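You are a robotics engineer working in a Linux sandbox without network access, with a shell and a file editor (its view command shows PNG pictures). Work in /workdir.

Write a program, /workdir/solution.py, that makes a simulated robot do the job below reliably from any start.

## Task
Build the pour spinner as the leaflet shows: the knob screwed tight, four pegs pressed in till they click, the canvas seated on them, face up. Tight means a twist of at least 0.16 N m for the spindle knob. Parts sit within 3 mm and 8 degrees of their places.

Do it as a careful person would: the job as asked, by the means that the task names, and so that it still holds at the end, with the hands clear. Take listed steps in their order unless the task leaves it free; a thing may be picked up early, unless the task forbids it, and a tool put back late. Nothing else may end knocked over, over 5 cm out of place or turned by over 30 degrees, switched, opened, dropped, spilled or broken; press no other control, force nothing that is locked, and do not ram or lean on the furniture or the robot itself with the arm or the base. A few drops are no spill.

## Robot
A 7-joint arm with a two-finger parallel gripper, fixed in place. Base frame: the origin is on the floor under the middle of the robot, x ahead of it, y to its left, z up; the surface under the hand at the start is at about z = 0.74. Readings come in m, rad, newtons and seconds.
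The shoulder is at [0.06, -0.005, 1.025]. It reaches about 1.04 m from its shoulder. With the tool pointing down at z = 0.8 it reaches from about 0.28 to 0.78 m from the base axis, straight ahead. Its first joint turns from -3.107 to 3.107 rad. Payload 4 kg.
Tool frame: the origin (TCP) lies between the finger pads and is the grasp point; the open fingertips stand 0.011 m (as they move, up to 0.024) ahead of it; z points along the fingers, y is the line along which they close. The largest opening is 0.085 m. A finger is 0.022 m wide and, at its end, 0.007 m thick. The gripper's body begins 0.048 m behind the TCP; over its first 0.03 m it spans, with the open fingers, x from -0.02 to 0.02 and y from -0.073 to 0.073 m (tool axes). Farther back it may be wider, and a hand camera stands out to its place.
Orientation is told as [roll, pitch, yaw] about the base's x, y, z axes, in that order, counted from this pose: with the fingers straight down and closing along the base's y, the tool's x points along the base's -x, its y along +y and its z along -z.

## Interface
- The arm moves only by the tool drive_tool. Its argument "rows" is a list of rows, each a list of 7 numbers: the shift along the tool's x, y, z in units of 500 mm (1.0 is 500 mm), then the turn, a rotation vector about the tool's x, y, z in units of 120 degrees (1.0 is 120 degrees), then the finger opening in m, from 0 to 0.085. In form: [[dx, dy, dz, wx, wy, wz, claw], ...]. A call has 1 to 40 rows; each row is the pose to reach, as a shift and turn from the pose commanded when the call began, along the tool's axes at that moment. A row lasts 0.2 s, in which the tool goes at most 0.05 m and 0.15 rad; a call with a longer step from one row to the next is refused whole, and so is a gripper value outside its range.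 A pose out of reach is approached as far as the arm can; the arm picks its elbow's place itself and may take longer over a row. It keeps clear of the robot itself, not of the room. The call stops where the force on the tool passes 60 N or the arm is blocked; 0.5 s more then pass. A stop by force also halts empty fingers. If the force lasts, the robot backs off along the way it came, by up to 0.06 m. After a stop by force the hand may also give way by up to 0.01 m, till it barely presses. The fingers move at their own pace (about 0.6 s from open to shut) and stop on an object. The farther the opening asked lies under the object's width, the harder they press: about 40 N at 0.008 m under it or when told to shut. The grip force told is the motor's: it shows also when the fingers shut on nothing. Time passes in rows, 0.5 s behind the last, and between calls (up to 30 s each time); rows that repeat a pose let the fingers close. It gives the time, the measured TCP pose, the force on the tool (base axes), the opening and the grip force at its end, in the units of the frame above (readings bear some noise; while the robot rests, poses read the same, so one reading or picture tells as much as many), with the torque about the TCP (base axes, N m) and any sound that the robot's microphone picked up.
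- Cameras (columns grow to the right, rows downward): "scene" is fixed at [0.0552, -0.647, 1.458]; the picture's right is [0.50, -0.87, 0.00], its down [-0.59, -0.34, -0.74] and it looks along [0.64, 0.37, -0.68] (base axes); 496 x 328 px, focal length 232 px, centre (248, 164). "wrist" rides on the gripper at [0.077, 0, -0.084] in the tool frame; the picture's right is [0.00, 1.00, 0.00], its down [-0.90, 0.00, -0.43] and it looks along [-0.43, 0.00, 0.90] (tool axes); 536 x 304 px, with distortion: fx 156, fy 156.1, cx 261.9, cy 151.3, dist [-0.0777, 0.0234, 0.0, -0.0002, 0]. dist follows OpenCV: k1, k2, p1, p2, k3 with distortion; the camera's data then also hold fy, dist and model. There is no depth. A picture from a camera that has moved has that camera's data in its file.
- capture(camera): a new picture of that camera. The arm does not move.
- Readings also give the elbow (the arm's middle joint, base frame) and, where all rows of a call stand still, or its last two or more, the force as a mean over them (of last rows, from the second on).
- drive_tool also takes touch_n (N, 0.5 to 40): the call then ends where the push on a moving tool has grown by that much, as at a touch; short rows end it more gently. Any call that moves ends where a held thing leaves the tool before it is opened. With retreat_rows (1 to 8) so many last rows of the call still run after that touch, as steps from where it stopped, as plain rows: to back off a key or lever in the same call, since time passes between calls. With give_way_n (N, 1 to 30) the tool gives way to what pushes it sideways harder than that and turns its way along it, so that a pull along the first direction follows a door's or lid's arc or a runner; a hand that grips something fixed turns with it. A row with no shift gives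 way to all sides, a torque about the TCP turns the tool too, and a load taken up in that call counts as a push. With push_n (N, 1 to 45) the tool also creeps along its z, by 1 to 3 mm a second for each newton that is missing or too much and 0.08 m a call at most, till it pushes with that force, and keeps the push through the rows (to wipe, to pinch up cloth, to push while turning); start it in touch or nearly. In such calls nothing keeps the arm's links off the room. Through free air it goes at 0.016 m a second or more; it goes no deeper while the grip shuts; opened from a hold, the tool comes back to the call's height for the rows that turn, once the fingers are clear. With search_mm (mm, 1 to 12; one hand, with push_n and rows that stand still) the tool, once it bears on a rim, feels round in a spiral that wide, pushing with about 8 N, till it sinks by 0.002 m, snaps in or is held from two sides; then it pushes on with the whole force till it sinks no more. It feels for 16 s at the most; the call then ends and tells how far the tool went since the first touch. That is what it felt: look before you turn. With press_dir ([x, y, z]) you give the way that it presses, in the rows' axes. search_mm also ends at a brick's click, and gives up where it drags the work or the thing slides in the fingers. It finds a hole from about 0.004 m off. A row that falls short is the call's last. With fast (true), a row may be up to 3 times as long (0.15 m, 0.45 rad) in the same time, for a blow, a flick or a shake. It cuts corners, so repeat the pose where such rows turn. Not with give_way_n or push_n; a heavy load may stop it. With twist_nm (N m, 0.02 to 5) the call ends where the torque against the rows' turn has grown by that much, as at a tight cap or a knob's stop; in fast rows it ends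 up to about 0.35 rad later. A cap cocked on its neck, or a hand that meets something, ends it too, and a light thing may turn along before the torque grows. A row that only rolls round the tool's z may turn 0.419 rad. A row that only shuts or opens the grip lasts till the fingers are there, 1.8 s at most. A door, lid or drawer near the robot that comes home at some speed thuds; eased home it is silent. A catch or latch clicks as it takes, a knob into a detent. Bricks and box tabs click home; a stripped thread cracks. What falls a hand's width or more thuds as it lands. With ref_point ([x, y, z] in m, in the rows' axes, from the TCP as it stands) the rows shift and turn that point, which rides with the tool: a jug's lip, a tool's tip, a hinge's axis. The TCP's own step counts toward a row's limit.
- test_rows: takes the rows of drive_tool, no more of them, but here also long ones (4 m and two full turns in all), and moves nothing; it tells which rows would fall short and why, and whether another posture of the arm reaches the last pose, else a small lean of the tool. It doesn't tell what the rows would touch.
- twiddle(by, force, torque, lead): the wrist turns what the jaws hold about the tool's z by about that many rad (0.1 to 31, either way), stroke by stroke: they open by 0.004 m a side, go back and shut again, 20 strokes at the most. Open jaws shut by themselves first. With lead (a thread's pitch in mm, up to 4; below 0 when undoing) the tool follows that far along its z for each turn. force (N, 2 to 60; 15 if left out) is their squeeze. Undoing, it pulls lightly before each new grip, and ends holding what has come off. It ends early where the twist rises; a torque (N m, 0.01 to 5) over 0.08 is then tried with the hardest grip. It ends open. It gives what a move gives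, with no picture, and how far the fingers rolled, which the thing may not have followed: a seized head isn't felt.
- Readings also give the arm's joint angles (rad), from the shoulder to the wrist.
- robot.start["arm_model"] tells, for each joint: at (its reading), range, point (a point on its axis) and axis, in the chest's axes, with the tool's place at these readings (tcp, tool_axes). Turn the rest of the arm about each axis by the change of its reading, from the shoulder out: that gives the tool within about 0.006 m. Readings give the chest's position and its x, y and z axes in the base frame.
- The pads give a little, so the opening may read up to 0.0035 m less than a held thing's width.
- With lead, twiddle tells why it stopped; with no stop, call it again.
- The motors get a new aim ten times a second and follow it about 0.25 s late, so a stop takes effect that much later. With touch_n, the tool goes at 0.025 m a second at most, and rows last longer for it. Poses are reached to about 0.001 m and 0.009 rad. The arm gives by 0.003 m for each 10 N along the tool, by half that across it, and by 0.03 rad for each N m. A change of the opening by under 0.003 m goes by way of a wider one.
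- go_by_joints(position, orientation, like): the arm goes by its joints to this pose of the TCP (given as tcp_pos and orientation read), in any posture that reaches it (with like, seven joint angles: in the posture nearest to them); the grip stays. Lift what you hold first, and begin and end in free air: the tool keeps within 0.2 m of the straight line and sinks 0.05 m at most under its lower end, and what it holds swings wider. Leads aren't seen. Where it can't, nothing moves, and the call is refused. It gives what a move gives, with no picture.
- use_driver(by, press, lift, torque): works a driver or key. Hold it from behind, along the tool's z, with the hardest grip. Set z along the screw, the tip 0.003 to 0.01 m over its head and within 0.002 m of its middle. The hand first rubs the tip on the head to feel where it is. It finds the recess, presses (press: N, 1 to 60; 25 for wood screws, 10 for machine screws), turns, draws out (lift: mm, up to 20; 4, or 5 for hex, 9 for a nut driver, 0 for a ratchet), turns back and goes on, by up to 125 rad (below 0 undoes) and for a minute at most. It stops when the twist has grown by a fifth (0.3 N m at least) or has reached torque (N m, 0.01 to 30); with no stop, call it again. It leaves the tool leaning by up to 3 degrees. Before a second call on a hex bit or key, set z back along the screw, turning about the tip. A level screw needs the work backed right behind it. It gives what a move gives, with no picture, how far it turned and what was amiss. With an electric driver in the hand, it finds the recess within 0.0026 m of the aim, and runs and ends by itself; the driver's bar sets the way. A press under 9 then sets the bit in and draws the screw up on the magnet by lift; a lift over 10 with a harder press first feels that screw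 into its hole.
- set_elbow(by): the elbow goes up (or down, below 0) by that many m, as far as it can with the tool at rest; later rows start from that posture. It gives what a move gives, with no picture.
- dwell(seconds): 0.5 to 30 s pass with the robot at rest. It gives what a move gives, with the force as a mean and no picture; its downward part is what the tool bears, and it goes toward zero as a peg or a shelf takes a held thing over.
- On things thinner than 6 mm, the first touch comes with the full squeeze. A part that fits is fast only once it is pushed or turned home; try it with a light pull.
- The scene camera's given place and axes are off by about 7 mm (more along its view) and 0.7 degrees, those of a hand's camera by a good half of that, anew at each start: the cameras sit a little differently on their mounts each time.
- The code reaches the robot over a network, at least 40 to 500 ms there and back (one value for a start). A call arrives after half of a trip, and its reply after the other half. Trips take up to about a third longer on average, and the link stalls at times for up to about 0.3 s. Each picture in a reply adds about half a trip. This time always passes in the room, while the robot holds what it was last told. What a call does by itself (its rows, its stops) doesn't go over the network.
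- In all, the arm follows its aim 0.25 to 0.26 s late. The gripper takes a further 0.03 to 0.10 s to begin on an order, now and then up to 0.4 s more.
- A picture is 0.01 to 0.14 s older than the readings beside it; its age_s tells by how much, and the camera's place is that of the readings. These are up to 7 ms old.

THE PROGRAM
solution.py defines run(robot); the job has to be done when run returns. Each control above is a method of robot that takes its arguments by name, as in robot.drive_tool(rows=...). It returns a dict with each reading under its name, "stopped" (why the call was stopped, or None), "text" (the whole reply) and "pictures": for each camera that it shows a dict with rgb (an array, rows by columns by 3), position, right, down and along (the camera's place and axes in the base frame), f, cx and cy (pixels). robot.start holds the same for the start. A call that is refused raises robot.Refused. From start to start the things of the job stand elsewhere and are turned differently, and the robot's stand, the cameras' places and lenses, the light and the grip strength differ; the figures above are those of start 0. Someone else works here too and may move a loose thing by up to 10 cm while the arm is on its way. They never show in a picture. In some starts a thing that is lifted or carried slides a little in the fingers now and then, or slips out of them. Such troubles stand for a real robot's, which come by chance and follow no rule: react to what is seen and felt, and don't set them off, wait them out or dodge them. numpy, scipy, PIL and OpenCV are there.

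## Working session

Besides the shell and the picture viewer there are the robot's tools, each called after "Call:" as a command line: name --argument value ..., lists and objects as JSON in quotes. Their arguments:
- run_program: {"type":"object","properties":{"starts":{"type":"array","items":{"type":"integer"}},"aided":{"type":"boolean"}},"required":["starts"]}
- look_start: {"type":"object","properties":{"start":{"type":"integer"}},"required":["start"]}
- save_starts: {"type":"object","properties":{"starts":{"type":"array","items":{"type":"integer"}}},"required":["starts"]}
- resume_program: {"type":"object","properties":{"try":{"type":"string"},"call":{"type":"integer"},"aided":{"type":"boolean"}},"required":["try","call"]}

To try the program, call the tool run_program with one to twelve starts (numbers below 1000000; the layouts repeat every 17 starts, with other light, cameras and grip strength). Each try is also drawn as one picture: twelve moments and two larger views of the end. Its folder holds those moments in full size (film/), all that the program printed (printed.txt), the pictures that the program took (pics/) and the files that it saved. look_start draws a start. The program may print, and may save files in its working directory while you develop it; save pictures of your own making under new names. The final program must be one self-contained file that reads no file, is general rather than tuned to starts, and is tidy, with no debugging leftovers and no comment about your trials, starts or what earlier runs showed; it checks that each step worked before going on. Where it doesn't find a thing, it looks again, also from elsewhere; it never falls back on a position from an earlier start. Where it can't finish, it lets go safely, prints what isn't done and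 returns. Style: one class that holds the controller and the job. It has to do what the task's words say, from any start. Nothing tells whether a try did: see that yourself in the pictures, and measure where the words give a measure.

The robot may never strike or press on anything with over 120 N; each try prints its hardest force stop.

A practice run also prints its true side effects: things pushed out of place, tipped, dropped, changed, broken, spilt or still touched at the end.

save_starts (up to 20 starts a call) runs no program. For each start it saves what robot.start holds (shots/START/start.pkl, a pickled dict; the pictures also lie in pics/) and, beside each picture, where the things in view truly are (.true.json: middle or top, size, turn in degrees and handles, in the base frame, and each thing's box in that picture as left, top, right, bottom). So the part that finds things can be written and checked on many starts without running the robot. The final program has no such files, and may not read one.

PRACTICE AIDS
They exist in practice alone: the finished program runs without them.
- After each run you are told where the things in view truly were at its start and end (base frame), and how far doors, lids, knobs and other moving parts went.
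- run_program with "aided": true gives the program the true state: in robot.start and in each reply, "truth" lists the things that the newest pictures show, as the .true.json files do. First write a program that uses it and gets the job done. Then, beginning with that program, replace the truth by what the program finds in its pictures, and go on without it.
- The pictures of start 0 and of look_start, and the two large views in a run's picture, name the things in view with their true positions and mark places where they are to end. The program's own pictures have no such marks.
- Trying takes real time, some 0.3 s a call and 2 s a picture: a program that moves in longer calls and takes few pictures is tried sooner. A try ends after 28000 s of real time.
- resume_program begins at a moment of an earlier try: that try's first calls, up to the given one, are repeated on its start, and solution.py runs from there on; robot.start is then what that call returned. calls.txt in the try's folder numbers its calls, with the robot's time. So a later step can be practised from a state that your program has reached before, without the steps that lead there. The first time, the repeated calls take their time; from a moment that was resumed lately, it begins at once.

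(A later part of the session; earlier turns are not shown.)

```bash
cd /workdir; cat src/h_job.py
```

```text
    def find_rotor(self, view):
        """Measures how the arms are turned on the spindle, and moves the seated pegs along."""
        arms = [name for name in ARMS if name in self.done]
        last = self.things["blue arm"].pose
        others = [(self.things[name].body, self.things[name].pose) for name in self.done[4:]]
        if self.held is not None:
            others.append((self.held.thing.body, self.held_pose()))

        def tint(pose):
            return np.mean([face_tint([view], LOOKS[name], pose @ upright((0, 0, 0), index * np.pi / 2), self.grey)
                            for index, name in enumerate(arms)])

        def fitted(yaw):
            return fit([view], SHAPES["rotor" if len(arms) == 2 else "blue arm"], upright(last[:3, 3], yaw),
                       (0.0002, 0.0002, 0.0005, 0.015, 0.015, 0.08), others, (6, 4, 3, 2, 1.5, 1.5))

        result = fitted(bearing_of(last[:3, 0]))
        if result.support < 0.6:
            yaws = bearing_of(last[:3, 0]) + np.radians(range(-90, 90, 2))
            tints = np.array([tint(upright(last[:3, 3], yaw)) for yaw in yaws])
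            likely = np.angle(np.exp(2j * yaws[tints >= 0.9 * tints.max()]).sum()) / 2
            other = fitted(yaws[45] + wrap(likely - yaws[45], np.pi))
            result = max(result, other, key=lambda entry: entry.support)
        found = result.support > 0.35 and tint(result.pose) > 0.2
        for name in self.done[2:] if found else ():
            self.things[name].pose = result.pose @ inverse(last) @ self.things[name].pose
        return found

    def inspect_rotor(self):
        """Looks at the spindle and its arms from above, from several sides if need be."""
        for aside in (0.0, 0.8, -0.8):
            self.fly(self.view_pose(self.things["tray"].pose[:3, 3] + ARM_TOP * UP, 0.12, aside), OPEN)
            view = self.look()
            self.find_spindle(view)
            if self.find_rotor(view):
                return
        raise RuntimeError("the arms are not to be seen on the spindle")

    # ------------------------------------------------------------ handling

    def held_pose(self):
        return self.tool @ self.held.pose

    def over_tray(self, pose):
        return length((pose - self.things["tray"].pose)[:2, 3]) < TRAY_RADIUS

    def check_hold(self):
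        """Notices that the held thing has left the fingers."""
        if self.held is not None and self.width < self.held.width - 0.005:
            name = self.held.name
            self.last_seen[name], self.held = self.held_pose()[:3, 3], None
            raise RuntimeError(f"the {name} slipped out of the fingers")

    def check_in_hand(self, view):
        """Measures how the held thing sits in the fingers, where it may have slid down or tipped."""
        held, before = self.held, self.held_pose()
        pivot = carry(inverse(held.pose), (0, 0, tip_ahead(held.width) - 0.008))
        level = unit(np.cross(self.tool[:3, 1], UP))
        axes = np.array([level, self.tool[:3, 1], np.cross(level, self.tool[:3, 1])]).T
        tipping = 0.1 if held.name.endswith("arm") else 0.04 if held.name in PEGS else 0.01
        tight, loose = (fit([view], held.thing.body, before, (aside, 0.0005, 0.004, 0.005, tipping, 0.005),
                            reaches=(6, 4, 3, 2, 1.5, 1.5), about=pivot, axes=axes) for aside in (0.0002, 0.004))
        result = loose if loose.support > tight.support + 0.1 else tight
        if result.support > 0.3:
            trust = 1.0 if length((result.pose - before)[:3, 3]) > 0.0025 else 0.5
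            after = turned(before, trust * rotvec_of(result.pose @ inverse(before)))
            held.pose = inverse(self.tool) @ shifted(after, trust * (result.pose - before)[:3, 3])

    def best_place(self, in_hand, width, places, rise):
        """Of the (cost, pose) places for a thing held like this, the easiest: its cost and pose."""
        rated = []
        for cost, place in places:
            tool = place @ inverse(in_hand)
            rated.append((cost + strain(self.shoulder, tool) + strain(self.shoulder, shifted(tool, rise * UP)), place))
        for cost, place in sorted(rated, key=lambda entry: entry[0]):
            if cost == np.inf:
                break
            beneath = ("tray",) + STACK[:2] if self.over_tray(place) else ()
            if self.room(place @ inverse(in_hand), width + 0.01, beneath, cap=0.01) > (TIGHT if beneath else 0.004):
                return cost, place
        return np.inf, None

    def place_for(self, places, rise):
        """The easiest of the places for the held thing."""
        place = self.best_place(self.held.pose, self.held.width, places, rise)[1]
        if place is None:
            raise RuntimeError(f"the {self.held.name} cannot reach its place as it is held")
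        return place

    def choose_grip(self, name, places, rise, margin):
        """The easiest grip with a margin of room, if any, and whether it also serves to set the thing in a place."""
        thing, rated = self.things[name], []
        for grip in grips_for(thing) if places else righting_grips(thing):
            grip.poses = (grip.tool, grip.entry, backed(grip.entry, 0.03), backed(grip.entry, 0.06),
                          shifted(grip.tool, 0.035 * UP))
            grip.cost += max(strain(self.shoulder, grip.poses[k]) for k in (0, 3, 4))
            rated += [grip] if grip.cost < np.inf else []
        direct, indirect, tried = (np.inf, None), (np.inf, None), 0
        for grip in sorted(rated, key=lambda grip: grip.cost):
            if grip.cost > min(direct[0], indirect[0] + 6) or tried > 60:
                break
            gap = self.room(grip.tool, grip.width, (name,), cap=0.012)
            for pose in grip.poses:
                gap = min(gap, self.room(pose, grip.opening, (name,), cap=0.012)) if gap > margin else gap
            if gap > margin:
                tried += 1
                cost = grip.cost + 2 * above(gap, 0.008, 0.001)
                onward = self.best_place(inverse(grip.tool) @ grip.carried @ thing.pose, grip.width, places, rise)[0]
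                onward += np.inf if name == "knob" and tilt_of(-grip.tool) > 0.02 or grip.askew else 0
                direct = min(direct, (cost + onward, grip), key=lambda entry: entry[0])
                indirect = min(indirect, (cost, grip), key=lambda entry: entry[0])
        return direct[1] or indirect[1], direct[1] is not None

    def is_ready(self, name):
        """Whether a thing stands so that it can go straight to its place, not by way of the table."""
        thing = self.things[name]
        fallen = name in STACK and name in self.handled and thing.floor > TABLE + 0.001
        return name == "canvas" or tilt_of(thing.pose) < 0.02 and not fallen

    def pick(self, name, places, rise):
        """Takes a thing up so that it can go to one of the places, setting it down between if need be."""
        misses, margin = 0, 0.003
        for attempt in range(14):
            if name not in self.things:
                self.search(name)
            thing, ready = self.things[name], self.is_ready(name)
            planned, goals = thing.pose, places() if ready else self.peg_places(name, thing) if name in PEGS else []
            grip, direct = self.choose_grip(name, goals, rise, margin if self.over_tray(planned) else TIGHT)
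            if grip is None or misses == 2:
                misses, margin = 0, margin if self.make_room(name) and attempt < 5 else TIGHT
                self.search(name)
                continue
            if name == "canvas":
                self.fly(self.view_pose(carry(planned, (-0.02, 0.02, 0.016)), 0.11), OPEN)
            else:
                self.fly(backed(grip.entry, 0.06), grip.opening)
            if not self.confirm(name, self.look()):
                self.search(name)
            elif not self.grasp(name, grip, thing.pose @ inverse(planned)):
                misses += 1
            elif ready and direct or name == "canvas":
                return
            else:
                self.put_down()
        raise RuntimeError(f"the {name} could not be taken up")

    def make_room(self, name):
        """Turns the arms away from a thing under them, or draws it into the open; False if neither helps."""
        thing = self.things[name]
        under_arms = "blue arm" in self.done and name != "canvas" and self.over_tray(thing.pose)
        if under_arms:
            self.inspect_rotor()
            spot = carry(inverse(self.things["blue arm"].pose), middle_of(thing))
            by = wrap(bearing_of(spot) - np.pi / 4, np.pi / 2)
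            if abs(by) > 0.2:
                self.turn_rotor(by)
                return True
        drag = self.choose_drag(name) if thing.body.walls and thing.look is not LOOKS["peg"] else None
        if drag is not None:
            self.drag(*drag)
        elif under_arms and any(peg in self.done for peg in PEGS):
            self.turn_rotor(by + np.pi / 2)
        return drag is not None

    def turn_rotor(self, by):
        """Turns the arms on the spindle, with one of them loose between the fingers."""
        rotor = self.things["blue arm"].pose
        angles = np.arange(0, 4, 1 if "orange arm" in self.done else 2) * np.pi / 2
        forks = [rotor @ frame(0.042 * heading(angle) + (0.003 + tip_ahead(0.027)) * UP, hand(angle + way))
                 for angle in angles for way in (0, np.pi)]
        arc = min(([turned(fork, share * by * UP, rotor[:3, 3]) for share in np.linspace(0, 1, 12)] for fork in forks),
                  key=lambda poses: strain(self.shoulder, poses[0]) + strain(self.shoulder, poses[-1]))
        self.fly(shifted(arc[0], 0.06 * UP), 0.027)
        self.settle(shifted(arc[0], 0.02 * UP))
        if not self.touch(arc[0], 4):
            self.drive(arc[1:], touch_n=6)
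        self.rise(0.06)
        self.inspect_rotor()

    def choose_drag(self, name):
        """How to bear on a thing, and the shift after which the open fingers best fit round it."""
        thing, yielding = self.things[name], (name, *ARMS)
        twists = [bearing_of(thing.pose[:3, 2])] if name in PEGS else np.arange(4) * np.pi / 4
        opening = 0.034 if name in PEGS else diameter(thing.body) + 0.016

        def ease(way):
            spot = middle_of(thing) + way + (tip_ahead(opening) - 0.002) * UP
            return max(self.room(frame(spot, hand(twist)), opening, (*yielding, *PEGS)) for twist in twists)

        drags, options = list(drags_for(thing)), []
        ways = {bearing: 0.035 * heading(bearing) for drag in drags for bearing in drag.bearings}
        costs = {bearing: 8 * way @ thing.pose[:3, 3] - 400 * ease(way) for bearing, way in ways.items()}
        for drag in drags:
            poses = [backed(drag.tool, by) for by in (0, 0.02, 0.04)]
            drag.cost += max(strain(self.shoulder, pose) for pose in poses)
            if drag.cost < np.inf and all(self.room(pose, drag.width, (name,), cap=0.003) > 0.001 for pose in poses):
                options += [(drag.cost + costs[bearing], drag, ways[bearing]) for bearing in drag.bearings]
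        for _, drag, way in sorted(options, key=lambda option: option[0]):
            if all(self.room(shifted(drag.tool, k / 4 * way), drag.width, yielding, cap=0.003) > 0.001
                   for k in range(1, 5)):
                return drag, way
        return None

    def drag(self, drag, way):
        """Bears on a thing with the fingertips and draws it into the open."""
        self.fly(backed(drag.tool, 0.04), drag.width)
        self.settle(backed(drag.tool, 0.02))
        if self.touch(shifted(drag.tool, 0.003 * UP), 2) or self.touch(shifted(drag.tool, -0.005 * UP), 2):
            self.move(shifted(self.aim, way), 0.004, push_n=4, press_dir=(self.aim[:3, :3].T @ -UP).tolist())
        self.rise(0.004)
        self.move(backed(self.aim, 0.04), 0.02)

    def grasp(self, name, grip, correction):
        """Closes the fingers on a thing and lifts it; False if it was not between them."""
        thing, entry, tool = self.things[name], correction @ grip.entry, correction @ grip.tool
        if name == "canvas":
            self.fly(backed(entry, 0.05), grip.opening)
        self.settle(backed(entry, 0.025))
        if not self.touch(entry, 4) or length((self.tool - entry)[:3, 3]) < 0.002:
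            self.settle(tool, tolerance=0.001, pace=0.01)
            self.set_claw(0)
            if -0.005 < self.width - grip.width < max(0.003, 0.15 * grip.width):
                in_hand = inverse(self.tool) @ correction @ grip.carried @ inverse(correction) @ thing.pose
                in_hand = in_hand if name == "canvas" else squared(thing, in_hand)
                self.held = Record(name=name, thing=self.things.pop(name), pose=in_hand, width=self.width)
                self.handled.add(name)
                self.lift_clear()
                return True
            self.set_claw(grip.opening)
            self.move(entry, 0.01)
        self.move(backed(self.aim, 0.05), 0.02)
        return False

    def lift_clear(self):
        """Lifts the held thing straight up, and off the spindle if it is on it."""
        pose = self.held_pose()
        on_spindle = length((pose - self.things["tray"].pose)[:2, 3]) < 0.01
        self.rise(TABLE + SPINDLE_TIP + 0.015 - pose[2, 3] if on_spindle and self.held.name in STACK else 0.04)
        self.check_hold()

    def let_go(self, pose):
        """Opens the fingers on a thing that now rests at the pose, and draws back."""
        held, self.held = self.held, None
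        held.thing.pose, held.thing.floor = pose, pose[2, 3]
        self.things[held.name] = held.thing
        self.set_claw(held.width + (0.012 if held.name in STACK else 0.02))
        self.move(self.within_reach(backed(self.aim, 0.05)), 0.02)

    def free_spots(self, thing):
        """The (cost, spot, yaw) choices on the freest spots of the table for a thing."""
        tray = self.things["tray"].pose[:3, 3]
        grid = level_grid((tray[0] - 0.27, tray[0] - 0.04, tray[1] - 0.1, tray[1] + 0.45), TABLE, 0.03).reshape(-1, 3)
        gaps = np.min([distance_to(other.body, carry(inverse(other.pose), grid + 0.008 * UP))
                       for other in self.things.values() if other is not thing], axis=0)
        costs = 8 * above(gaps - max(0.03, thing.body.size), 0.07, 0.0) + np.linalg.norm(grid - tray, axis=1)
        return [(costs[k], grid[k], yaw) for k in np.argsort(costs)[:8] for yaw in np.arange(12) * np.pi / 6]

    def peg_places(self, name, peg):
        """The (cost, pose) places on the table for a peg: upright, or else, if it was lying,
        turned so that a slanting grip can then stand it up."""
        spots = self.free_spots(peg)
        places = [(cost, upright(spot, yaw)) for cost, spot, yaw in spots]
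        if peg.look is LOOKS["lying peg"]:
            for cost, spot, yaw in spots:
                slanting = frame(spot + 0.025 * UP, hand(yaw, -0.6, yaw))
                cost += min(strain(self.shoulder, slanting), 4) + 4 * (self.room(slanting, 0.032, (name,)) < 0.005)
                places.append((cost + 3, lying(spot, yaw)))
        return places

    def put_down(self):
        """Sets the held thing on a free spot of the table, as nearly upright as its grip allows."""
        held = self.held
        if held.name in PEGS:
            places = self.peg_places(held.name, held.thing)
        else:
            places = [(cost + more, upright(spot, yaw) @ pose) for (cost, spot, yaw), (more, pose) in
                      product(self.free_spots(held.thing), settling_poses(held))]
        place = self.place_for(places, 0.04)
        self.fly(shifted(place, 0.025 * UP) @ inverse(held.pose))
        if held.name in PEGS:
            self.check_in_hand(self.look())
            held.thing.look = LOOKS["peg" if tilt_of(place) < 0.5 else "lying peg"]
        self.touch(shifted(place, -0.01 * UP) @ inverse(held.pose), 2)
        self.check_hold()
        self.let_go(shifted(place, (self.held_pose() - place)[:3, 3] * (1, 1, 0)))
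        held.thing.floor = TABLE
        if held.name in STACK:
            self.last_seen[held.name] = middle_of(self.things.pop(held.name))

    # ------------------------------------------------------------ the job

    def seats(self, name):
        """The (cost, pose) places that a part may take on the spindle."""
        tray = self.things["tray"].pose
        spot = tray[:3, 3] + SEATS[name] * UP
        if name == "orange arm":
            yaw = bearing_of(self.things["blue arm"].pose[:3, 0])
            return [(0, upright(spot, yaw + way * np.pi / 2)) for way in (-1, 1)]
        yaws = np.arange(24) * np.pi / 12
        return [(3 * abs(np.cos(yaw)) * (name == "blue arm"), upright(spot, yaw)) for yaw in yaws]

    def thread_on(self, name):
        """Lowers the held part over the spindle, to its seat or the knob to its thread; returns the seat."""
        held, rise = self.held, SPINDLE_TIP - SEATS[name]
        seat = self.place_for(self.seats(name), rise + 0.015)
        allowed = rise - 0.0015 if name == "knob" else 0.003
        for _ in range(4):
            self.fly(shifted(seat, (rise + 0.015) * UP) @ inverse(held.pose))
            view = self.look()
            self.check_in_hand(view)
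            self.find_spindle(view)
            if name == "orange arm":
                self.find_rotor(view)
            seat = min((place for _, place in self.seats(name)),
                       key=lambda place: length(rotvec_of(inverse(place) @ seat)))
            tool = seat @ inverse(held.pose)
            self.settle(shifted(tool, (rise + 0.005) * UP), held.pose[:3, 3])
            self.touch(shifted(tool, -0.005 * UP), 5)
            self.check_hold()
            for tries_left in (3, 2, 1, 0):
                if (self.held_pose() - seat)[2, 3] < allowed:
                    return seat
                if tries_left and self.feel_in(6) and name == "knob":
                    return seat
            if self.held_pose()[2, 3] < TABLE + SPINDLE_TIP - 0.015:
                held.pose = inverse(self.tool) @ frame([*seat[:2, 3], self.held_pose()[2, 3]], self.held_pose()[:3, :3])
            self.lift_clear()
        raise RuntimeError(f"the {name} did not go onto the spindle")

    def height_on_spindle(self, name, view):
        """How far a part on the spindle stands above its seat; None if it is not to be seen there."""
        thing = self.things[name]
        start = frame(self.things["tray"].pose[:3, 3] + SEATS[name] * UP, thing.pose[:3, :3])
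        spins = 0.08 * name.endswith("arm")
        fits = [fit([view], thing.body, shifted(start, z * UP), (0.0003, 0.0003, 0.003, spins / 4, spins, spins),
                    [(SHAPES["tray"], self.things["tray"].pose)], axes=start[:3, :3]) for z in (0, 0.007, 0.014)]
        best = max(fits, key=lambda result: result.support - 5 * (result.pose - start)[2, 3])
        if best.support < 0.3 or face_tint([view], thing.look, best.pose, self.grey) < 0.25:
            return None
        height = (best.pose - start)[2, 3]
        thing.pose = best.pose if height > SEEN_HIGH else upright(start[:3, 3], bearing_of(best.pose[:3, 0]))
        thing.floor = thing.pose[2, 3]
        return height

    def stack(self, name):
        """Takes one part and seats it on the spindle."""
        self.pick(name, partial(self.seats, name), SPINDLE_TIP - SEATS[name] + 0.015)
        seat = self.thread_on(name)
        if name == "knob":
            self.tighten(seat)
        else:
            self.let_go(seat)
        for aside in (0.0, 1.2):
            self.fly(self.view_pose(seat[:3, 3], 0.085, aside), OPEN)
            view = self.look()
            self.find_spindle(view)
            height = self.height_on_spindle(name, view)
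            if height is not None and (height < SEEN_HIGH or name == "knob"):
                return
        raise RuntimeError(f"the {name} is not down on the spindle")

    def twist_knob(self, by):
        """One run of turns along the thread; returns how far the fingers rolled and why they stopped."""
        reply = self.note(self.robot.twiddle(by=by, force=15, torque=KNOB_TORQUE * (1 if by > 0 else 2),
                                             lead=float(np.sign(by)) * THREAD_MM))
        self.aim, self.claw = self.tool.copy(), self.width
        return abs(reply["fingers rolled"]), reply["stopped"] or ""

    def tighten(self, seat):
        """Screws the knob down until the twist rises to its torque; undoes it if that comes too soon."""
        total, why = 0.0, ""
        while total < 3 * LEAST_SCREWING and "torque asked for" not in why:
            rolled, why = self.twist_knob(25)
            total += max(rolled, 5)
        if "torque asked for" in why and total < LEAST_SCREWING:
            self.twist_knob(-min(total + 6, 31))
            self.set_claw(0)
            self.lift_clear()
            raise RuntimeError("the knob jammed on its thread")
        self.let_go(seat)
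        if "torque asked for" not in why:
            raise RuntimeError("the knob did not come tight")

    def holes(self):
        """The (cost, pose) places for a peg in the arms' empty holes."""
        rotor, places = self.things["blue arm"].pose, []
        seated = [self.things[name].pose[:3, 3] for name in self.done if name in PEGS]
        for angle in np.arange(4) * np.pi / 2:
            hole = carry(rotor, PEG_RADIUS * heading(angle) + (0.014 - PIN) * UP)
            if all(length(hole - peg) > 0.03 for peg in seated):
                places += [(0, upright(hole, yaw)) for yaw in np.arange(18) * np.pi / 9]
        return places

    def press_peg(self, name):
        """Takes one peg and presses it into an empty hole until it clicks."""
        self.pick(name, self.holes, PIN + 0.015)
        held = self.held
        seat = self.place_for(self.holes(), PIN + 0.015)
        for force, aside in ((15, 0), (18, 0), (20, 0.002), (20, -0.002)):
            self.fly(shifted(seat, (PIN + 0.012) * UP) @ inverse(held.pose))
            view = self.look()
            self.check_in_hand(view)
            spindle = self.find_spindle(view)
            if not self.find_rotor(view):
                self.inspect_rotor()
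            hole = min((place[:3, 3] for _, place in self.holes()), key=lambda spot: length(spot - seat[:3, 3]))
            seat = frame(hole, seat[:3, :3])
            tool = shifted(seat, aside * unit(np.cross(UP, hole - spindle))) @ inverse(held.pose)
            if length((tool - self.tool)[:2, 3]) > 0.01:
                self.fly(shifted(tool, (PIN + 0.012) * UP))
            self.settle(shifted(tool, (PIN + 0.003) * UP), held.pose[:3, 3], 0.0004)
            clicks = self.clicks
            if self.touch(shifted(tool, -0.002 * UP), 2):
                self.feel_in(force)
            if self.clicks > clicks:
                self.let_go(seat)
                return
            self.rise(0.02)
            self.check_hold()
        raise RuntimeError(f"the {name} did not go into its hole")

    def canvas_seats(self):
        """The (cost, pose) places of the canvas: its diagonals lie along the arms."""
        centre = self.things["tray"].pose[:3, 3] + CANVAS_SEAT * UP
        yaw = bearing_of(self.things["blue arm"].pose[:3, 0]) + np.pi / 4
        return [(0, upright(centre, yaw + k * np.pi / 2)) for k in range(4)]

    def lay_canvas(self, name):
        """Takes the canvas by a corner, lowers its frame over the pegs and sees that it is down."""
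        if self.held is None and not self.canvas_on_pegs():
            self.inspect_rotor()
            self.pick(name, self.canvas_seats, 0.03)
        if self.held is not None:
            self.lower_canvas()
        correction, was_down = np.zeros(3), False
        for nudges in range(6):
            off, down = self.measure_canvas()
            if down and length(off) < (0.0015 if nudges < 3 else 0.0022):
                return
            correction, was_down = correction - 0.7 * off * was_down, down
            low_side = self.things["canvas"].pose[:3, 2] * (1, 1, 0)
            beyond = -0.004 * unit(low_side) * (length(off) < 0.004 and length(low_side) > 0.03)
            self.nudge_canvas(off - beyond, correction + beyond)
        raise RuntimeError("the canvas is not down in the middle of the pegs")

    def canvas_on_pegs(self):
        return "canvas" in self.things and self.things["canvas"].pose[2, 3] > TABLE + ARM_TOP

    def lower_canvas(self):
        """Feels for the place where the frame passes the pegs' nubs, and lets go there."""
        in_hand = self.held.pose
        seat = self.place_for(self.canvas_seats(), 0.03)
        self.fly(shifted(seat, 0.03 * UP) @ inverse(in_hand))
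        around = [0.0035 * heading(angle) for angle in np.arange(6) * np.pi / 3]
        for offset in [np.zeros(3)] + around + [np.zeros(3)]:
            tool = shifted(seat, offset) @ inverse(in_hand)
            self.move(shifted(self.aim, (tool[2, 3] + 0.014 - self.aim[2, 3]) * UP), 0.01)
            self.settle(shifted(tool, 0.014 * UP), in_hand[:3, 3], 0.0008)
            self.touch(tool, 2.5)
            self.check_hold()
            if (self.held_pose() - seat)[2, 3] < 0.002:
                break
        self.let_go(seat)

    def measure_canvas(self):
        """How far the canvas lies off the spindle's axis, and whether it is level on the pegs' flanges."""
        canvas = self.things["canvas"]
        centre = self.things["tray"].pose[:3, 3] + CANVAS_SEAT * UP
        self.fly(self.view_pose(centre + 0.016 * UP, 0.1), OPEN)
        view = self.look()
        centre = self.find_spindle(view) + CANVAS_SEAT * UP
        yaw = bearing_of(canvas.pose[:3, 0])
        starts = [upright(centre, yaw), upright(centre + 0.008 * UP, yaw), canvas.pose]
        starts += [upright(centre + 0.005 * UP + 0.008 * heading(yaw + k * np.pi / 2), yaw) for k in range(4)]
        best = max((fit([view], canvas.body, start, (0.005, 0.005, 0.005, 0.05, 0.05, 0.05),
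                        reaches=(12, 8, 5, 3, 2, 1.5, 1.5)) for start in starts), key=lambda result: result.support)
        if best.support < 0.45:
            self.last_seen["canvas"] = self.things.pop("canvas").pose[:3, 3]
            raise RuntimeError("the canvas is not to be seen on the pegs")
        canvas.pose, off = best.pose, best.pose[:3, 3] - centre
        return off * (1, 1, 0), off[2] < 0.003 and tilt_of(best.pose) < 0.03

    def nudge_canvas(self, off, correction):
        """Pushes the canvas toward the middle, with the shut fingers on the edges that stand out."""
        self.unwind()
        centre = self.things["tray"].pose[:3, 3] + CANVAS_SEAT * UP
        yaw = bearing_of(self.things["canvas"].pose[:3, 0])
        for side in (heading(yaw + k * np.pi / 2) for k in range(4)):
            if side @ off < 0.4 * length(off):
                continue
            tips = centre + (0.075 + 0.011 + side @ correction) * side + 0.002 * UP
            options = [hand(bearing_of(way * side), lean, bearing_of(tips - self.shoulder))
                       for way in (1, -1) for lean in (0, 0.15, 0.3)]
            tool = min((backed(frame(tips, axes), tip_ahead(0)) for axes in options),
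                       key=lambda tool: min(strain(self.shoulder, tool), 50) + tilt_of(-tool))
            clear = shifted(tool, (side @ off + 0.012) * side)
            self.fly(shifted(clear, 0.04 * UP), 0.0)
            if not self.touch(clear, 3):
                self.settle(clear)
                self.touch(tool, 2)
            self.move(clear, 0.01)
            self.rise(0.04)

    def assemble(self):
        """Fits the parts in the leaflet's order, trying each several times."""
        stages = [((name,), self.stack) for name in STACK] + [(PEGS, self.press_peg), (("canvas",), self.lay_canvas)]
        for names, step in stages:
            failures = {name: 0 for name in names if name not in self.done}
            while failures:
                name = min(failures, key=lambda name: (failures[name] // 2, name not in self.handled,
                                                       name not in self.things))
                try:
                    if self.held is None:
                        self.unwind()
                    elif name != "canvas":
                        self.put_down()
                    step(name)
                except RuntimeError as trouble:
                    failures[name] += 1
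                    if failures[name] == 5:
                        raise
                    print(f"{trouble}; trying again")
                else:
                    self.done.append(name)
                    del failures[name]

    def leave(self):
        """Sets down whatever is still held, and takes the hand clear."""
        try:
            if self.held is not None:
                self.put_down()
        except RuntimeError:
            if self.held is not None:
                self.touch(shifted(self.aim, (TABLE - 0.01 - self.held_pose()[2, 3]) * UP), 3)
                self.let_go(self.held_pose())
        self.rise(0.08)

    def build(self):
        try:
            self.survey()
            self.assemble()
        except (RuntimeError, self.robot.Refused) as trouble:
            print(f"Stopped: {trouble}")
        self.leave()
        missing = [name for name in STACK + PEGS + ("canvas",) if name not in self.done]
        print(f"Not fitted: {', '.join(missing)}" if missing else "The pour spinner is built.")


def run(robot):
    SpinnerBuilder(robot).build()
```

```bash
cd /workdir; cat src/e_find.py src/f_plan.py
```

```text
# ---------------------------------------------------------------- finding things

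def row_of(xs, ys, z):
    return np.array([[x, y, z] for x in xs for y in ys])


def lying(position, yaw):
    """A peg on its side, its middle over `position` and its nub toward `yaw`."""
    axes = turn(yaw * UP) @ turn([0, np.radians(83.7), 0])
    return frame(position + 0.007 * UP - 0.0275 * heading(yaw), axes)


def peg_profile():
    half = [(0, 0.0038), (0.009, 0.0038), (0.009, 0.008), (0.036, 0.008), (0.045, 0.012),
            (0.045, 0.0048), (0.055, 0.0036)]
    path = [(z - 0.0275, r, 0.01) for z, r in half + [(z, -r) for z, r in half[::-1]] + half[:1]]
    return shape(lines=list(pairs(path)), pitch=0.0015)


def look_of(name, level, face, tint, least, yaws=(0.0,), drawn=None, pose=upright, beside=None):
    """How a thing shows: the height of its clearest edges, spots on its top and their tint,
    the least score that counts, the turns to try, and spots beside it that are darker."""
    return Record(name=name, level=level, face=face, tint=tint, least=least, yaws=yaws,
                  drawn=drawn or SHAPES[name], pose=pose, beside=beside)


HALF_TURN = np.arange(45) * np.pi / 45
ARM_FACE = row_of((-0.06, -0.04, -0.02, 0.02, 0.04, 0.06), (-0.004, 0.004), 0.014)
PEG_AXIS = np.outer((0.014, 0.02, 0.026, 0.032, 0.038), UP)
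LOOKS = {
    "bearing": look_of("bearing", 0.011, ring_of(0.0117, 0.011), "red", 0.38),
    "hub": look_of("hub", 0.014, ring_of(0.017, 0.014), "black", 0.45),
    "blue arm": look_of("blue arm", 0.014, ARM_FACE, "blue", 0.5, HALF_TURN),
    "orange arm": look_of("orange arm", 0.014, ARM_FACE, "orange", 0.5, HALF_TURN),
    "collar": look_of("collar", 0.010, ring_of(0.009, 0.010), "brass", 0.42),
    "knob": look_of("knob", 0.012, ring_of(0.009, 0.0175), "black", 0.48),
    "peg": look_of("peg", 0.045, ring_of(0.0085, 0.045), "white", 0.38),
    "lying peg": look_of("peg", 0.010, PEG_AXIS, "white", 0.28, np.arange(30) * np.pi / 15, peg_profile(),
                         lying, np.r_[PEG_AXIS[:4] + (0, 0.013, 0), PEG_AXIS[:4] - (0, 0.013, 0)]),
    "canvas": look_of("canvas", 0.016, row_of((-0.05, 0, 0.05), (-0.05, 0, 0.05), 0.016), "white", 0.55,
                      HALF_TURN[:23]),
    "rack": look_of("rack", 0.016, row_of((-0.09, -0.05, 0, 0.05, 0.09), (-0.008, 0.008), 0.016), "wood", 0.45,
                    HALF_TURN),
}


ARM_HOLES = row_of((-PEG_RADIUS, PEG_RADIUS), (0,), 0.014), 1
HOLES = {"blue arm": ARM_HOLES, "orange arm": ARM_HOLES, "knob": (np.zeros((1, 3)), -1)}
HOLE_CONTRAST = 0.28


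def above(value, low, high):
    return np.clip((value - low) / (high - low), 0, 1)


def tint_match(colour, tint):
    """How well colours (as multiples of the bare table's) fit a tint, from 0 to 1."""
    r, g, b = np.moveaxis(np.log(np.maximum(colour, 0) + 0.04), -1, 0)
    vivid = np.maximum(np.maximum(r, g), b) - np.minimum(np.minimum(r, g), b)
    if tint == "red":
        return above(r - g, 0.08, 0.3) * above(g - b, 0.7, 0.35)
    if tint == "black":
        return above(g, -0.25, -0.65) * above(vivid, 0.7, 0.4)
    if tint == "blue":
        return above(b - r, 0.35, 0.7) * above(g - r, 0.1, 0.3)
    if tint == "orange":
        return above(r - g, 0.2, 0.42) * above(r - b, 0.45, 0.8)
    if tint == "brass":
        return above(g - b, 0.15, 0.45) * above(r - g, 0.65, 0.4) * above(r - g, -0.15, 0)
    if tint == "wood":
        return above(r - b, 0.15, 0.35) * above(r - g, 0.5, 0.3)
    if tint == "vivid":
        return above(vivid, 0.7, 1.1)
    return above(vivid, 0.45, 0.25) * above(g, -1.3, -0.7)


def colours_at(views, points):
    pixels = [project(view, points) for view in views]
    return np.vstack([sample(view.rgb, p)[sample(view.clear, p) > 0.99] for view, p in zip(views, pixels)])


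def face_tint(views, look, pose, grey):
    """How well the thing's top has its colour in the pictures that show it."""
    colours = colours_at(views, carry(pose, look.face))
    if len(colours) < 3:
        return 0.0
    tint = float(tint_match(colours / grey, look.tint).mean())
    if look.beside is not None:
        beside = colours_at(views, carry(pose, look.beside))
        tint *= above(np.log((colours.mean() + 9) / (beside.mean() + 9)), 0.02, 0.15) if len(beside) else 0
    return tint


def nearest_views(views, point, count):
    """The pictures that show a point from nearest."""
    showing = [view for view in views if sample(view.clear, project(view, point[None]))[0] > 0.99]
    return sorted(showing, key=lambda view: length(view.eye - point))[:count]


def mean_over(level, image, points):
    """For every place on a level, the image's mean at these points around it."""
    spots = np.round(points[:, :2] / level.cell).astype(int)
    half = np.abs(spots).max()
    padded = cv2.copyMakeBorder(image, half, half, half, half, cv2.BORDER_REPLICATE)
    return sum(padded[i:i + image.shape[0], j:j + image.shape[1]] for i, j in spots + half) / len(spots)


def likely_places(views, look, area, floor, grey, count, allowed, cell=0.002):
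    """The (score, pose) places within an area at which edges and colour suggest a thing lying on a floor."""
    level = overhead(views, area, floor + look.level, cell)
    tinted = tint_match(level.colour / grey, look.tint).astype(np.float32)
    light = np.log(level.colour[..., 1] + 9)
    best, best_yaw = np.zeros(tinted.shape), np.zeros(tinted.shape)
    for yaw in look.yaws:
        pose = look.pose(np.zeros(3), yaw)
        colour = mean_over(level, tinted, carry(pose, look.face))
        if look.beside is not None:
            colour *= above(mean_over(level, light, carry(pose, look.face))
                            - mean_over(level, light, carry(pose, look.beside)), 0.02, 0.15)
        score = match(level, look.drawn, look.level, yaw) * (0.15 + 0.85 * colour)
        best_yaw[score > best] = yaw
        best = np.maximum(best, score)
    best *= allowed(level.grid)
    return [(best[spot], look.pose(np.array([*level.grid[spot][:2], floor]), best_yaw[spot]))
            for spot in peaks(best, count, 8, 0.12)]


def candidates(views, look, area, floor, grey, count, allowed):
    """Things of one look that lie flat on a floor within an area, fitted and rated."""
    body, found = SHAPES[look.name], []
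    for likely, start in likely_places(views, look, area, floor, grey, count, allowed):
        showing = nearest_views(views, carry(start, body.middle), 5) or views
        result = fit(showing, body, start, (0.003, 0.003, 0, 0, 0, 0.1 * (len(look.yaws) > 1)), reaches=(2.5, 2, 1.5))
        score = np.sqrt(result.support * likely * face_tint(showing, look, result.pose, grey))
        found.append(Record(body=body, look=look, pose=result.pose, floor=floor, score=score))
    return [thing for thing in found if thing.score > look.least]


def any_tint(views, look, pose, grey):
    """How well a thing that lies anyhow has its colour, on whichever side each picture shows."""
    sides = [Record(tint=look.tint, beside=None, face=look.face * (1, 1, 0) + share * SHAPES[look.name].middle)
             for share in (0, 1, 2)]
    tints = [max(face_tint([view], side, pose, grey) for side in sides) for view in views]
    return float(np.mean(sorted(tints)[len(tints) // 3:]))


def right_way_up(views, name, pose):
    """The pose or its overturned twin, as the holes in one of the thing's faces tell."""
    twins = sorted((pose, overturned(SHAPES[name], pose)), key=tilt_of)

    def shows_holes(twin):
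        holes, facing = HOLES[name]
        contrasts = []
        for view, hole in product(views, holes):
            inside, around = (colours_at([view], carry(twin, hole + ring_of(r, 0))) for r in (0.0015, 0.0075))
            if facing * twin[:3, 2] @ unit(view.eye - carry(twin, hole)) > 0.4 and len(inside) and len(around):
                contrasts.append(np.log((np.median(around.sum(1)) + 9) / (inside.sum(1).mean() + 9)))
        return np.mean(contrasts) - HOLE_CONTRAST if contrasts else 0.0

    return max(twins, key=shows_holes) if name in HOLES else twins[0]


def tumbled(views, look, start, floor, grey, others):
    """A thing near a start that may lie flat on the floor, tilted, on its edge or upside down, fitted and rated."""
    body = SHAPES[look.name]
    middle, yaw, spin = carry(start, body.middle), bearing_of(start[:3, 0]), 0.0045 / body.size
    views = nearest_views(views, middle, 4) or views

    def best_fits(starts, reaches, free=True):
        slack = (0.003, 0.003, 0.006 * free, spin * free, spin * free, spin)
        return sorted((fit(views, body, pose, slack, others, reaches, body.middle) for pose in starts),
                      key=lambda result: -result.support)

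    tilted = [turned(start, tilt * heading(yaw + k * np.pi / 4), middle)
              for tilt in (0.2, 0.45, 0.9, np.pi / 2) for k in range(8)]
    rough = best_fits([start] + tilted, (5, 3, 2))
    free = best_fits([result.pose for result in rough[:4]], (3, 2, 1.5, 1.5))[0]
    level = upright([*carry(free.pose, body.middle)[:2], floor], bearing_of(free.pose[:3, 0]))
    flat = best_fits([level, overturned(body, level)], (4, 3, 2, 1.5, 1.5), free=False)[0]
    best = flat if flat.support > free.support - 0.06 else free
    pose = right_way_up(views, look.name, best.pose)
    score = 0.6 * np.sqrt(best.support * any_tint(views, look, pose, grey) * above(best.seen, 0, 120))
    lowest = np.vstack(pieces_of(body, pose))[:, 2].min()
    return Record(body=body, look=look, pose=pose, floor=max(TABLE, lowest), score=score)


def find_tray(views, area):
    level = overhead(views, area, TABLE + TRAY_RIM, 0.005)
    for spot in peaks(match(level, SHAPES["tray"], TRAY_RIM), 1, 1, 0.55):
        start = upright([*level.grid[spot][:2], TABLE])
        return fit(views, SHAPES["tray"], start, (0.01, 0.01, 0, 0, 0, 0)).pose
    return None


def find_leaflet(views, tray):
    """The leaflet that leans behind the tray, found by its long lower edge."""
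    x, y = tray[:2]
    level = overhead(views, (x + TRAY_RADIUS, x + 0.34, y - 0.45, y + 0.45), TABLE + 0.004, 0.003)
    foot = shape(lines=[((0, -0.21, 0), (0, 0.21, 0))], pitch=0.003)
    found = []
    for yaw in np.arange(-0.2, 0.21, 0.0125):
        score = match(level, foot, 0, yaw)
        found += [(score[spot], yaw, level.grid[spot]) for spot in peaks(score, 1, 1, 0.25)]
    fits = []
    for _, yaw, middle in sorted(found, key=lambda entry: -entry[0])[:2]:
        for aside in np.arange(-0.03, 0.031, 0.01):
            start = upright(middle, yaw) @ frame((0, aside, 0), turn([0, LEAFLET_LEAN - np.pi / 2, 0]))
            fits.append(fit(nearest_views(views, middle, 4) or views, SHAPES["leaflet"],
                            start @ frame((0.1565, 0, -0.004)), (0.01, 0.01, 0, 0, 0, 0.03), reaches=(4, 3, 2)))
    return max(fits, key=lambda result: result.support).pose if fits else None


def find_bottles(views, area, grey):
    """The paint bottles: vivid patches wider than any part, each standing at its patch's near end."""
    level = overhead(views, area, TABLE + 0.01, 0.004)
    vivid = ((tint_match(level.colour / grey, "vivid") > 0.5) & (level.cover > 0.1)).astype(np.uint8)
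    wide = cv2.erode(vivid, cv2.getStructuringElement(cv2.MORPH_ELLIPSE, (9, 9)), borderValue=0)
    count, labels = cv2.connectedComponents(wide)
    feet = [min(level.grid[labels == label], key=lambda p: length(p[:2])) for label in range(1, count)]
    return [upright([*foot[:2] + 0.01 * unit(foot[:2]), TABLE]) for foot in feet]


# ---------------------------------------------------------------- reach, room and grips

UPPER_ARM, FOREARM, WRIST_TO_TCP = 0.4208, 0.3143, 0.3095
LEAST_STRETCH, FULL_STRETCH = 0.28, 0.730
GROOVE = 0.007
CORNER_DEPTH = 0.021  # any deeper, the lower finger would meet the peg under that corner


@lru_cache(maxsize=None)
def hand_cloud(width):
    """Points on the hand (tool frame): the pads, and all the rest with camera and wrist."""
    tip = tip_ahead(width)
    pad = np.array([[x, width / 2 + y, tip - z] for x in np.linspace(-0.011, 0.011, 5)
                    for y in (0, 0.0035, 0.007) for z in (0, 0.005, 0.01, 0.016, 0.023, 0.03, 0.037)])
    camera = corners((0.035, -0.03, -0.125), (0.097, 0.03, -0.075))
    rest = [(piece[i] + piece[j]) / 2 for piece in hand_pieces(width)[1:4] + [camera * (1, 1, 1)]
            for i in range(len(piece)) for j in range(i % 2, i + 1, 2)]
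    rest += [point for z, radius in ((-0.075, 0.038), (-0.11, 0.042), (-0.15, 0.046), (-0.2, 0.048),
                                     (-0.26, 0.05), (-0.31, 0.06)) for point in ring_of(radius, z)]
    rest = np.unique(np.round(np.r_[rest, np.array(rest) * (1, -1, 1)] / 0.003), axis=0) * 0.003
    return np.r_[pad, pad * (1, -1, 1)], rest


def posture(shoulder, tool):
    """With the elbow up: the stretch from shoulder to wrist, the wrist's bend and the hand's roll."""
    span = tool[:3, 3] - WRIST_TO_TCP * tool[:3, 2] - shoulder
    stretch, along = length(span), unit(span)
    across = unit(np.cross(UP, along))
    cosine = np.clip((UPPER_ARM ** 2 + stretch ** 2 - FOREARM ** 2) / (2 * UPPER_ARM * stretch), -1, 1)
    forearm = unit(span - UPPER_ARM * (cosine * along + np.sqrt(1 - cosine ** 2) * np.cross(along, across)))
    hinge = unit(np.cross(forearm, tool[:3, 2]))
    hinge = hinge if hinge @ across > -0.5 else -hinge
    roll = np.arctan2(np.cross(hinge, tool[:3, 1]) @ tool[:3, 2], -hinge @ tool[:3, 1])
    return stretch, float(np.arccos(np.clip(forearm @ tool[:3, 2], -1, 1))), float(roll)


def strain(shoulder, tool):
    """How awkward a pose is for the arm: 0 at ease, infinite out of reach."""
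    stretch, bend, roll = posture(shoulder, tool)
    if not LEAST_STRETCH - 0.02 < stretch < FULL_STRETCH or bend > 2.0 or abs(roll) > 2.6:
        return np.inf
    return float(above(stretch, 0.70, 0.74) + above(stretch, 0.34, 0.24) + 2 * above(bend, 0.35, 0)
                 + above(bend, 1.8, 2.1) + 0.06 * roll ** 2 + above(abs(roll), 2.0, 2.6))


def between(start, goal, share, long_way=False):
    """The pose part of the way from start to goal, with lean and twist blended apart."""
    leans = [swing(-UP, pose[:3, 2]) for pose in (start, goal)]
    first, last = (bearing_of(turn(-lean) @ pose[:3, 0]) for lean, pose in zip(leans, (start, goal)))
    twist = wrap(last - first)
    twist -= 2 * np.pi * np.sign(twist) * long_way
    return frame(start[:3, 3] + share * (goal - start)[:3, 3],
                 turn(leans[0] + share * (leans[1] - leans[0])) @ hand(first + share * twist))


def steps(start, goal, pace=0.045, long_way=False):
    """Poses from start to goal, each within one row of the one before."""
    probes = [between(start, goal, share, long_way) for share in np.linspace(0, 1, 9)]
    angle = 8 * max(length(rotvec_of(inverse(a) @ b)) for a, b in pairs(probes))
    count = int(max(length((goal - start)[:3, 3]) / pace, angle / 0.135)) + 1
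    return [between(start, goal, (k + 1) / count, long_way) for k in range(count)]


def joined(poses):
    """The steps from the first pose through all the others."""
    return [pose for a, b in pairs(poses) if np.abs(a - b).max() > 1e-4 for pose in steps(a, b)]


def backed(tool, by):
    return shifted(tool, -by * tool[:3, 2])


def grip_at(point, axes, on_pad, width, spare, floor, cost):
    """A grip that has `point` at a spot on the pads (across, from the tip), clear of the floor."""
    tool = frame(point - axes @ (on_pad[0], 0, tip_ahead(width) - on_pad[1]), axes)
    tips = [(x, way * (w / 2 + y), tip_ahead(w)) for x in (-0.011, 0.011) for way in (-1, 1)
            for y in (0, 0.007) for w in (width, width + 2 * spare)]
    rise = max(0.0, floor + 0.0015 - carry(tool, tips)[:, 2].min())
    tool = shifted(tool, rise * UP)
    return Record(entry=tool, tool=tool, width=width, opening=width + 2 * spare, askew=abs(axes[2, 1]) > 0.05,
                  carried=np.eye(4), cost=cost + 120 * max(0.0, 0.008 - spare))


def squared(thing, in_hand):
    """A thing's pose in the hand once the closing pads have lined it up and centred it."""
    middle = thing.body.middle
    long_axis = in_hand[:3, 2 if thing.look.name == "peg" else 0]
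    if len(thing.look.yaws) > 1 and abs(long_axis[1]) < 0.7:
        in_hand = turned(in_hand, swing(long_axis, unit(long_axis * (1, 0, 1))), carry(in_hand, middle))
    return shifted(in_hand, (0, -carry(in_hand, middle)[1], 0))


def corner_grip(canvas, slant, side, slope, tipping):
    """A pinch on the canvas's corner at (-x, +y), from a bearing `slant` right of its x axis.

    Low over the table the hand enters at a `slope`; its lower finger then tips the canvas up about
    the far edge of its rest (or, crosswise, about its own) until it lies parallel with the pads. `carried`
    is that motion, in which the canvas also slides a little: away from a flat finger, down a steep one.
    """
    ahead, across, edge = heading(-slant), side * heading(-slant - np.pi / 2), np.array([1.0, 0, 0])
    tip = np.array([-0.075, 0.075, 0.008]) + CORNER_DEPTH * heading(-np.pi / 4)
    level = frame(tip - tip_ahead(0.016) * ahead, np.array([across, np.cross(ahead, across), ahead]).T)
    opening = (0.016 + 0.023 * np.sin(slope)) / np.cos(slope) + (0.009 if slope else 0.014)
    under = (opening - 0.016) / 2 - (0.004 if slope else 0.007)
    entry = shifted(level, under * UP + (tip_ahead(0.016) - tip_ahead(opening)) * ahead)
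    entry = turned(entry, slope * edge, np.array([0, 0.075, 0]))
    crosswise = slope > 0 and abs(bearing_of(canvas[:3, 0])) > np.pi / 4
    tipped = canvas @ turned(np.eye(4), tipping * edge, np.array([0, -0.075 if crosswise else -0.03, 0]))
    pushed = frame(np.interp(np.degrees(slope), (0, 25, 35, 45), (0.001, 0.003, 0.002, -0.004)) * ahead)
    return Record(entry=canvas @ entry, tool=tipped @ level, width=0.013, opening=opening, askew=False,
                  carried=tipped @ pushed @ inverse(canvas),
                  cost=5 * tipping + slope + 2 * abs(slant - np.pi / 4) + 4 * crosswise)


def across(closing, lean):
    """Tool axes that close along a direction, with the fingers down and then leant about it."""
    down = unit(closing[2] * closing - UP)
    return turn(lean * closing) @ np.array([np.cross(closing, down), closing, down]).T


def off_upright(part, cosine):
    """The angle by which a part is off upright; one that has no holes to show is alike on both faces."""
    return np.arccos(np.clip(cosine if part.look.name in HOLES else abs(cosine), -1, 1))


def righting_grips(part):
    """The ways to take a part that lies anyhow; those that can best turn it upright cost least."""
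    axes, middle = part.pose[:3, :3], middle_of(part)
    if part.body.walls:
        sides = [(heading(angle), diameter(part.body)) for angle in np.arange(24) * np.pi / 12]
        spots = [(0, on_pad) for on_pad in (0, -0.005, 0.005)]
    else:
        sides = [(way * np.eye(3)[axis], width) for axis, width in ((1, 0.022), (2, 0.014)) for way in (1, -1)]
        spots = [(way * offset, 0) for offset in (0.028, 0.05, 0.075) for way in (1, -1)]
    for (side, width), (offset, on_pad), lean, spare in product(sides, spots, np.radians(range(-40, 61, 10)),
                                                                (0.009, 0.004)):
        closing, along = axes @ side, offset * axes[:, 0]
        if abs(closing[2]) < 0.75:
            tool = across(closing, lean)
            cost = (2 * off_upright(part, -tool[:, 2] @ axes[:, 2]) + 4 * abs(closing[2])
                    + 15 * along @ tool[:, 2] + 8 * abs(offset) + 100 * abs(on_pad))
            yield grip_at(middle + along, tool, (on_pad - 0.006 * np.sin(lean), 0.007), width, spare, part.floor, cost)


def settling_poses(held):
    """The (cost, pose) poses on a floor's origin in which to let go of a part, so that it settles upright,
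    or else comes to lie where it is easier to take again."""
    part, opening, options = held.thing, round(held.width + 0.012, 3), []
    pads, rest = hand_cloud(opening)
    fore = np.vstack([pads, *pieces_of(part.body, held.pose)])
    for lean, roll in product(np.radians(range(-60, 61, 5)), (0, -0.45, 0.45, -0.85, 0.85)):
        axes = turn([roll, 0, 0]) @ hand(0, lean)
        middle = axes @ carry(held.pose, part.body.middle)
        tool = frame(-np.array([*middle[:2], (fore @ axes[2]).min()]), axes)
        tilt, height = off_upright(part, (tool @ held.pose)[2, 2]), middle[2] + tool[2, 3]
        if carry(tool, rest)[:, 2].min() > 0.006:
            options.append(((4 * tilt if tilt < 1.65 else 12 - tilt) + 10 * height + abs(roll), tool @ held.pose))
    return sorted(options, key=lambda option: option[0])[:10]


def grips_for(thing):
    """The ways to take a thing that suit its shape, each with a cost; not yet checked for room."""
    name, pose, floor = thing.look.name, thing.pose, thing.floor
    leans, twists = np.radians([0, 8, 16, 24, 32, 40, -8, -16, -24]), np.arange(24) * np.pi / 12
    if name == "canvas":
        turns = [pose @ upright((0, 0, 0), k * np.pi / 2) for k in range(4)]
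        raised = [corner for corner in turns if carry(corner, (-0.075, 0.075, 0))[2] > TABLE + 0.02]
        for slant, side in product(np.radians([30, 38, 45, 52, 60]), (1, -1)):
            for corner in raised:
                yield corner_grip(corner, slant, side, 0, 0)
                for slope, tipping in product(np.radians([25, 30, 35, 45]), np.radians([12, 16, 20, 24, 28])):
                    yield corner_grip(corner, slant, side, slope, tipping)
    elif name.endswith("arm"):
        for way, spare in product((0, np.pi), (0.008, 0.004)):
            twist = bearing_of(pose[:3, 0]) + way
            for offset, lean, roll in product((0.028, 0.045, -0.028, -0.045), leans, (0, -0.2, 0.2)):
                axes = turn(roll * heading(twist)) @ hand(twist, lean, twist)
                point = pose[:3, 3] - (offset + 0.012 * np.sign(offset) * abs(lean)) * heading(twist)
                yield grip_at(point, axes, (0, 0), 0.022, spare, floor,
                              1.5 * abs(lean) + 15 * abs(roll) + 0.7 * (offset < 0) + 0.8 * (abs(offset) > 0.03))
    elif thing.look is LOOKS["lying peg"]:
        for way, lean, roll, spare in product((0, np.pi), np.radians(range(-40, 61, 10)), (0, -0.25, 0.25),
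                                              (0.008, 0.005)):
            twist = bearing_of(pose[:3, 2]) + way
            axes = turn(roll * heading(twist)) @ hand(twist, lean, twist)
            toward_pin = -axes[:, 2] @ pose[:3, 2]
            point = carry(pose, (0.023 if toward_pin > 0.3 else 0.018) * UP) - 0.008 * UP
            yield grip_at(point, axes, (-0.011 * np.clip(3 * lean, -1, 1), 0), 0.016, spare, floor,
                          5 * abs(roll) + abs(toward_pin - 0.6))
    elif name == "peg":
        for twist, lean, spare in product(twists, np.r_[leans, 0.84, 0.96], (0.008, 0.004)):
            flange = carry(pose, FLANGE * UP)
            grip = grip_at(flange, hand(twist, lean, twist), (np.clip(-0.028 * lean, -0.009, 0.009), 0), 0.009,
                           spare, flange[2] - 0.0007, 1.5 * abs(lean))
            grip.askew = abs(lean) > 0.45
            yield grip
    else:
        width = diameter(thing.body)
        for twist, lean, spare in product(twists, leans, (0.009, 0.004)):
            yield grip_at(pose[:3, 3], hand(twist, lean, twist), (-0.011 * np.sin(lean), 0), width, spare, floor,
                          1.5 * abs(lean))


def drags_for(thing):
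    """The ways to bear on a round part or a lying peg, each with the bearings in which it then follows the
    fingers. A peg rolls away unless it is drawn along its axis or sits in the groove between the fingertips."""
    is_peg, yaw = thing.look.name == "peg", bearing_of(thing.pose[:3, 2])
    if is_peg:
        backs = [carry(thing.pose, along * UP) + 0.007 * UP for along in (0.022, 0.014, 0.03)]
    else:
        backs = [carry(thing.pose, thing.body.middle + 0.6 * point * (1, 1, 0)) + thing.body.middle
                 for point in (np.zeros(3), *ring_of(diameter(thing.body) / 2, 0)[::2])]
    for back, skew, lean, roll in product(backs, np.arange(8) * np.pi / 4, np.radians(range(-30, 61, 15)),
                                          (0, -0.3, 0.3)):
        twist, in_groove = yaw + skew, is_peg and abs(np.sin(skew)) < 0.1
        axes = turn(roll * heading(twist)) @ hand(twist, lean, twist)
        for aside in (0, -0.002, 0.002) if in_groove else (0,):
            cost = abs(lean) + 4 * abs(roll) + 200 * abs(aside) + 50 * length(back - backs[0]) + 1 - in_groove
            drag = grip_at(back + aside * heading(yaw + np.pi / 2), axes, (-0.011 * np.clip(5 * lean, -1, 1), 0),
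                           GROOVE * in_groove, 0, back[2] - 0.002, cost)
            drag.bearings = yaw + np.arange(0, 12, 6 if is_peg and not in_groove else 1) * np.pi / 6
            yield drag
```

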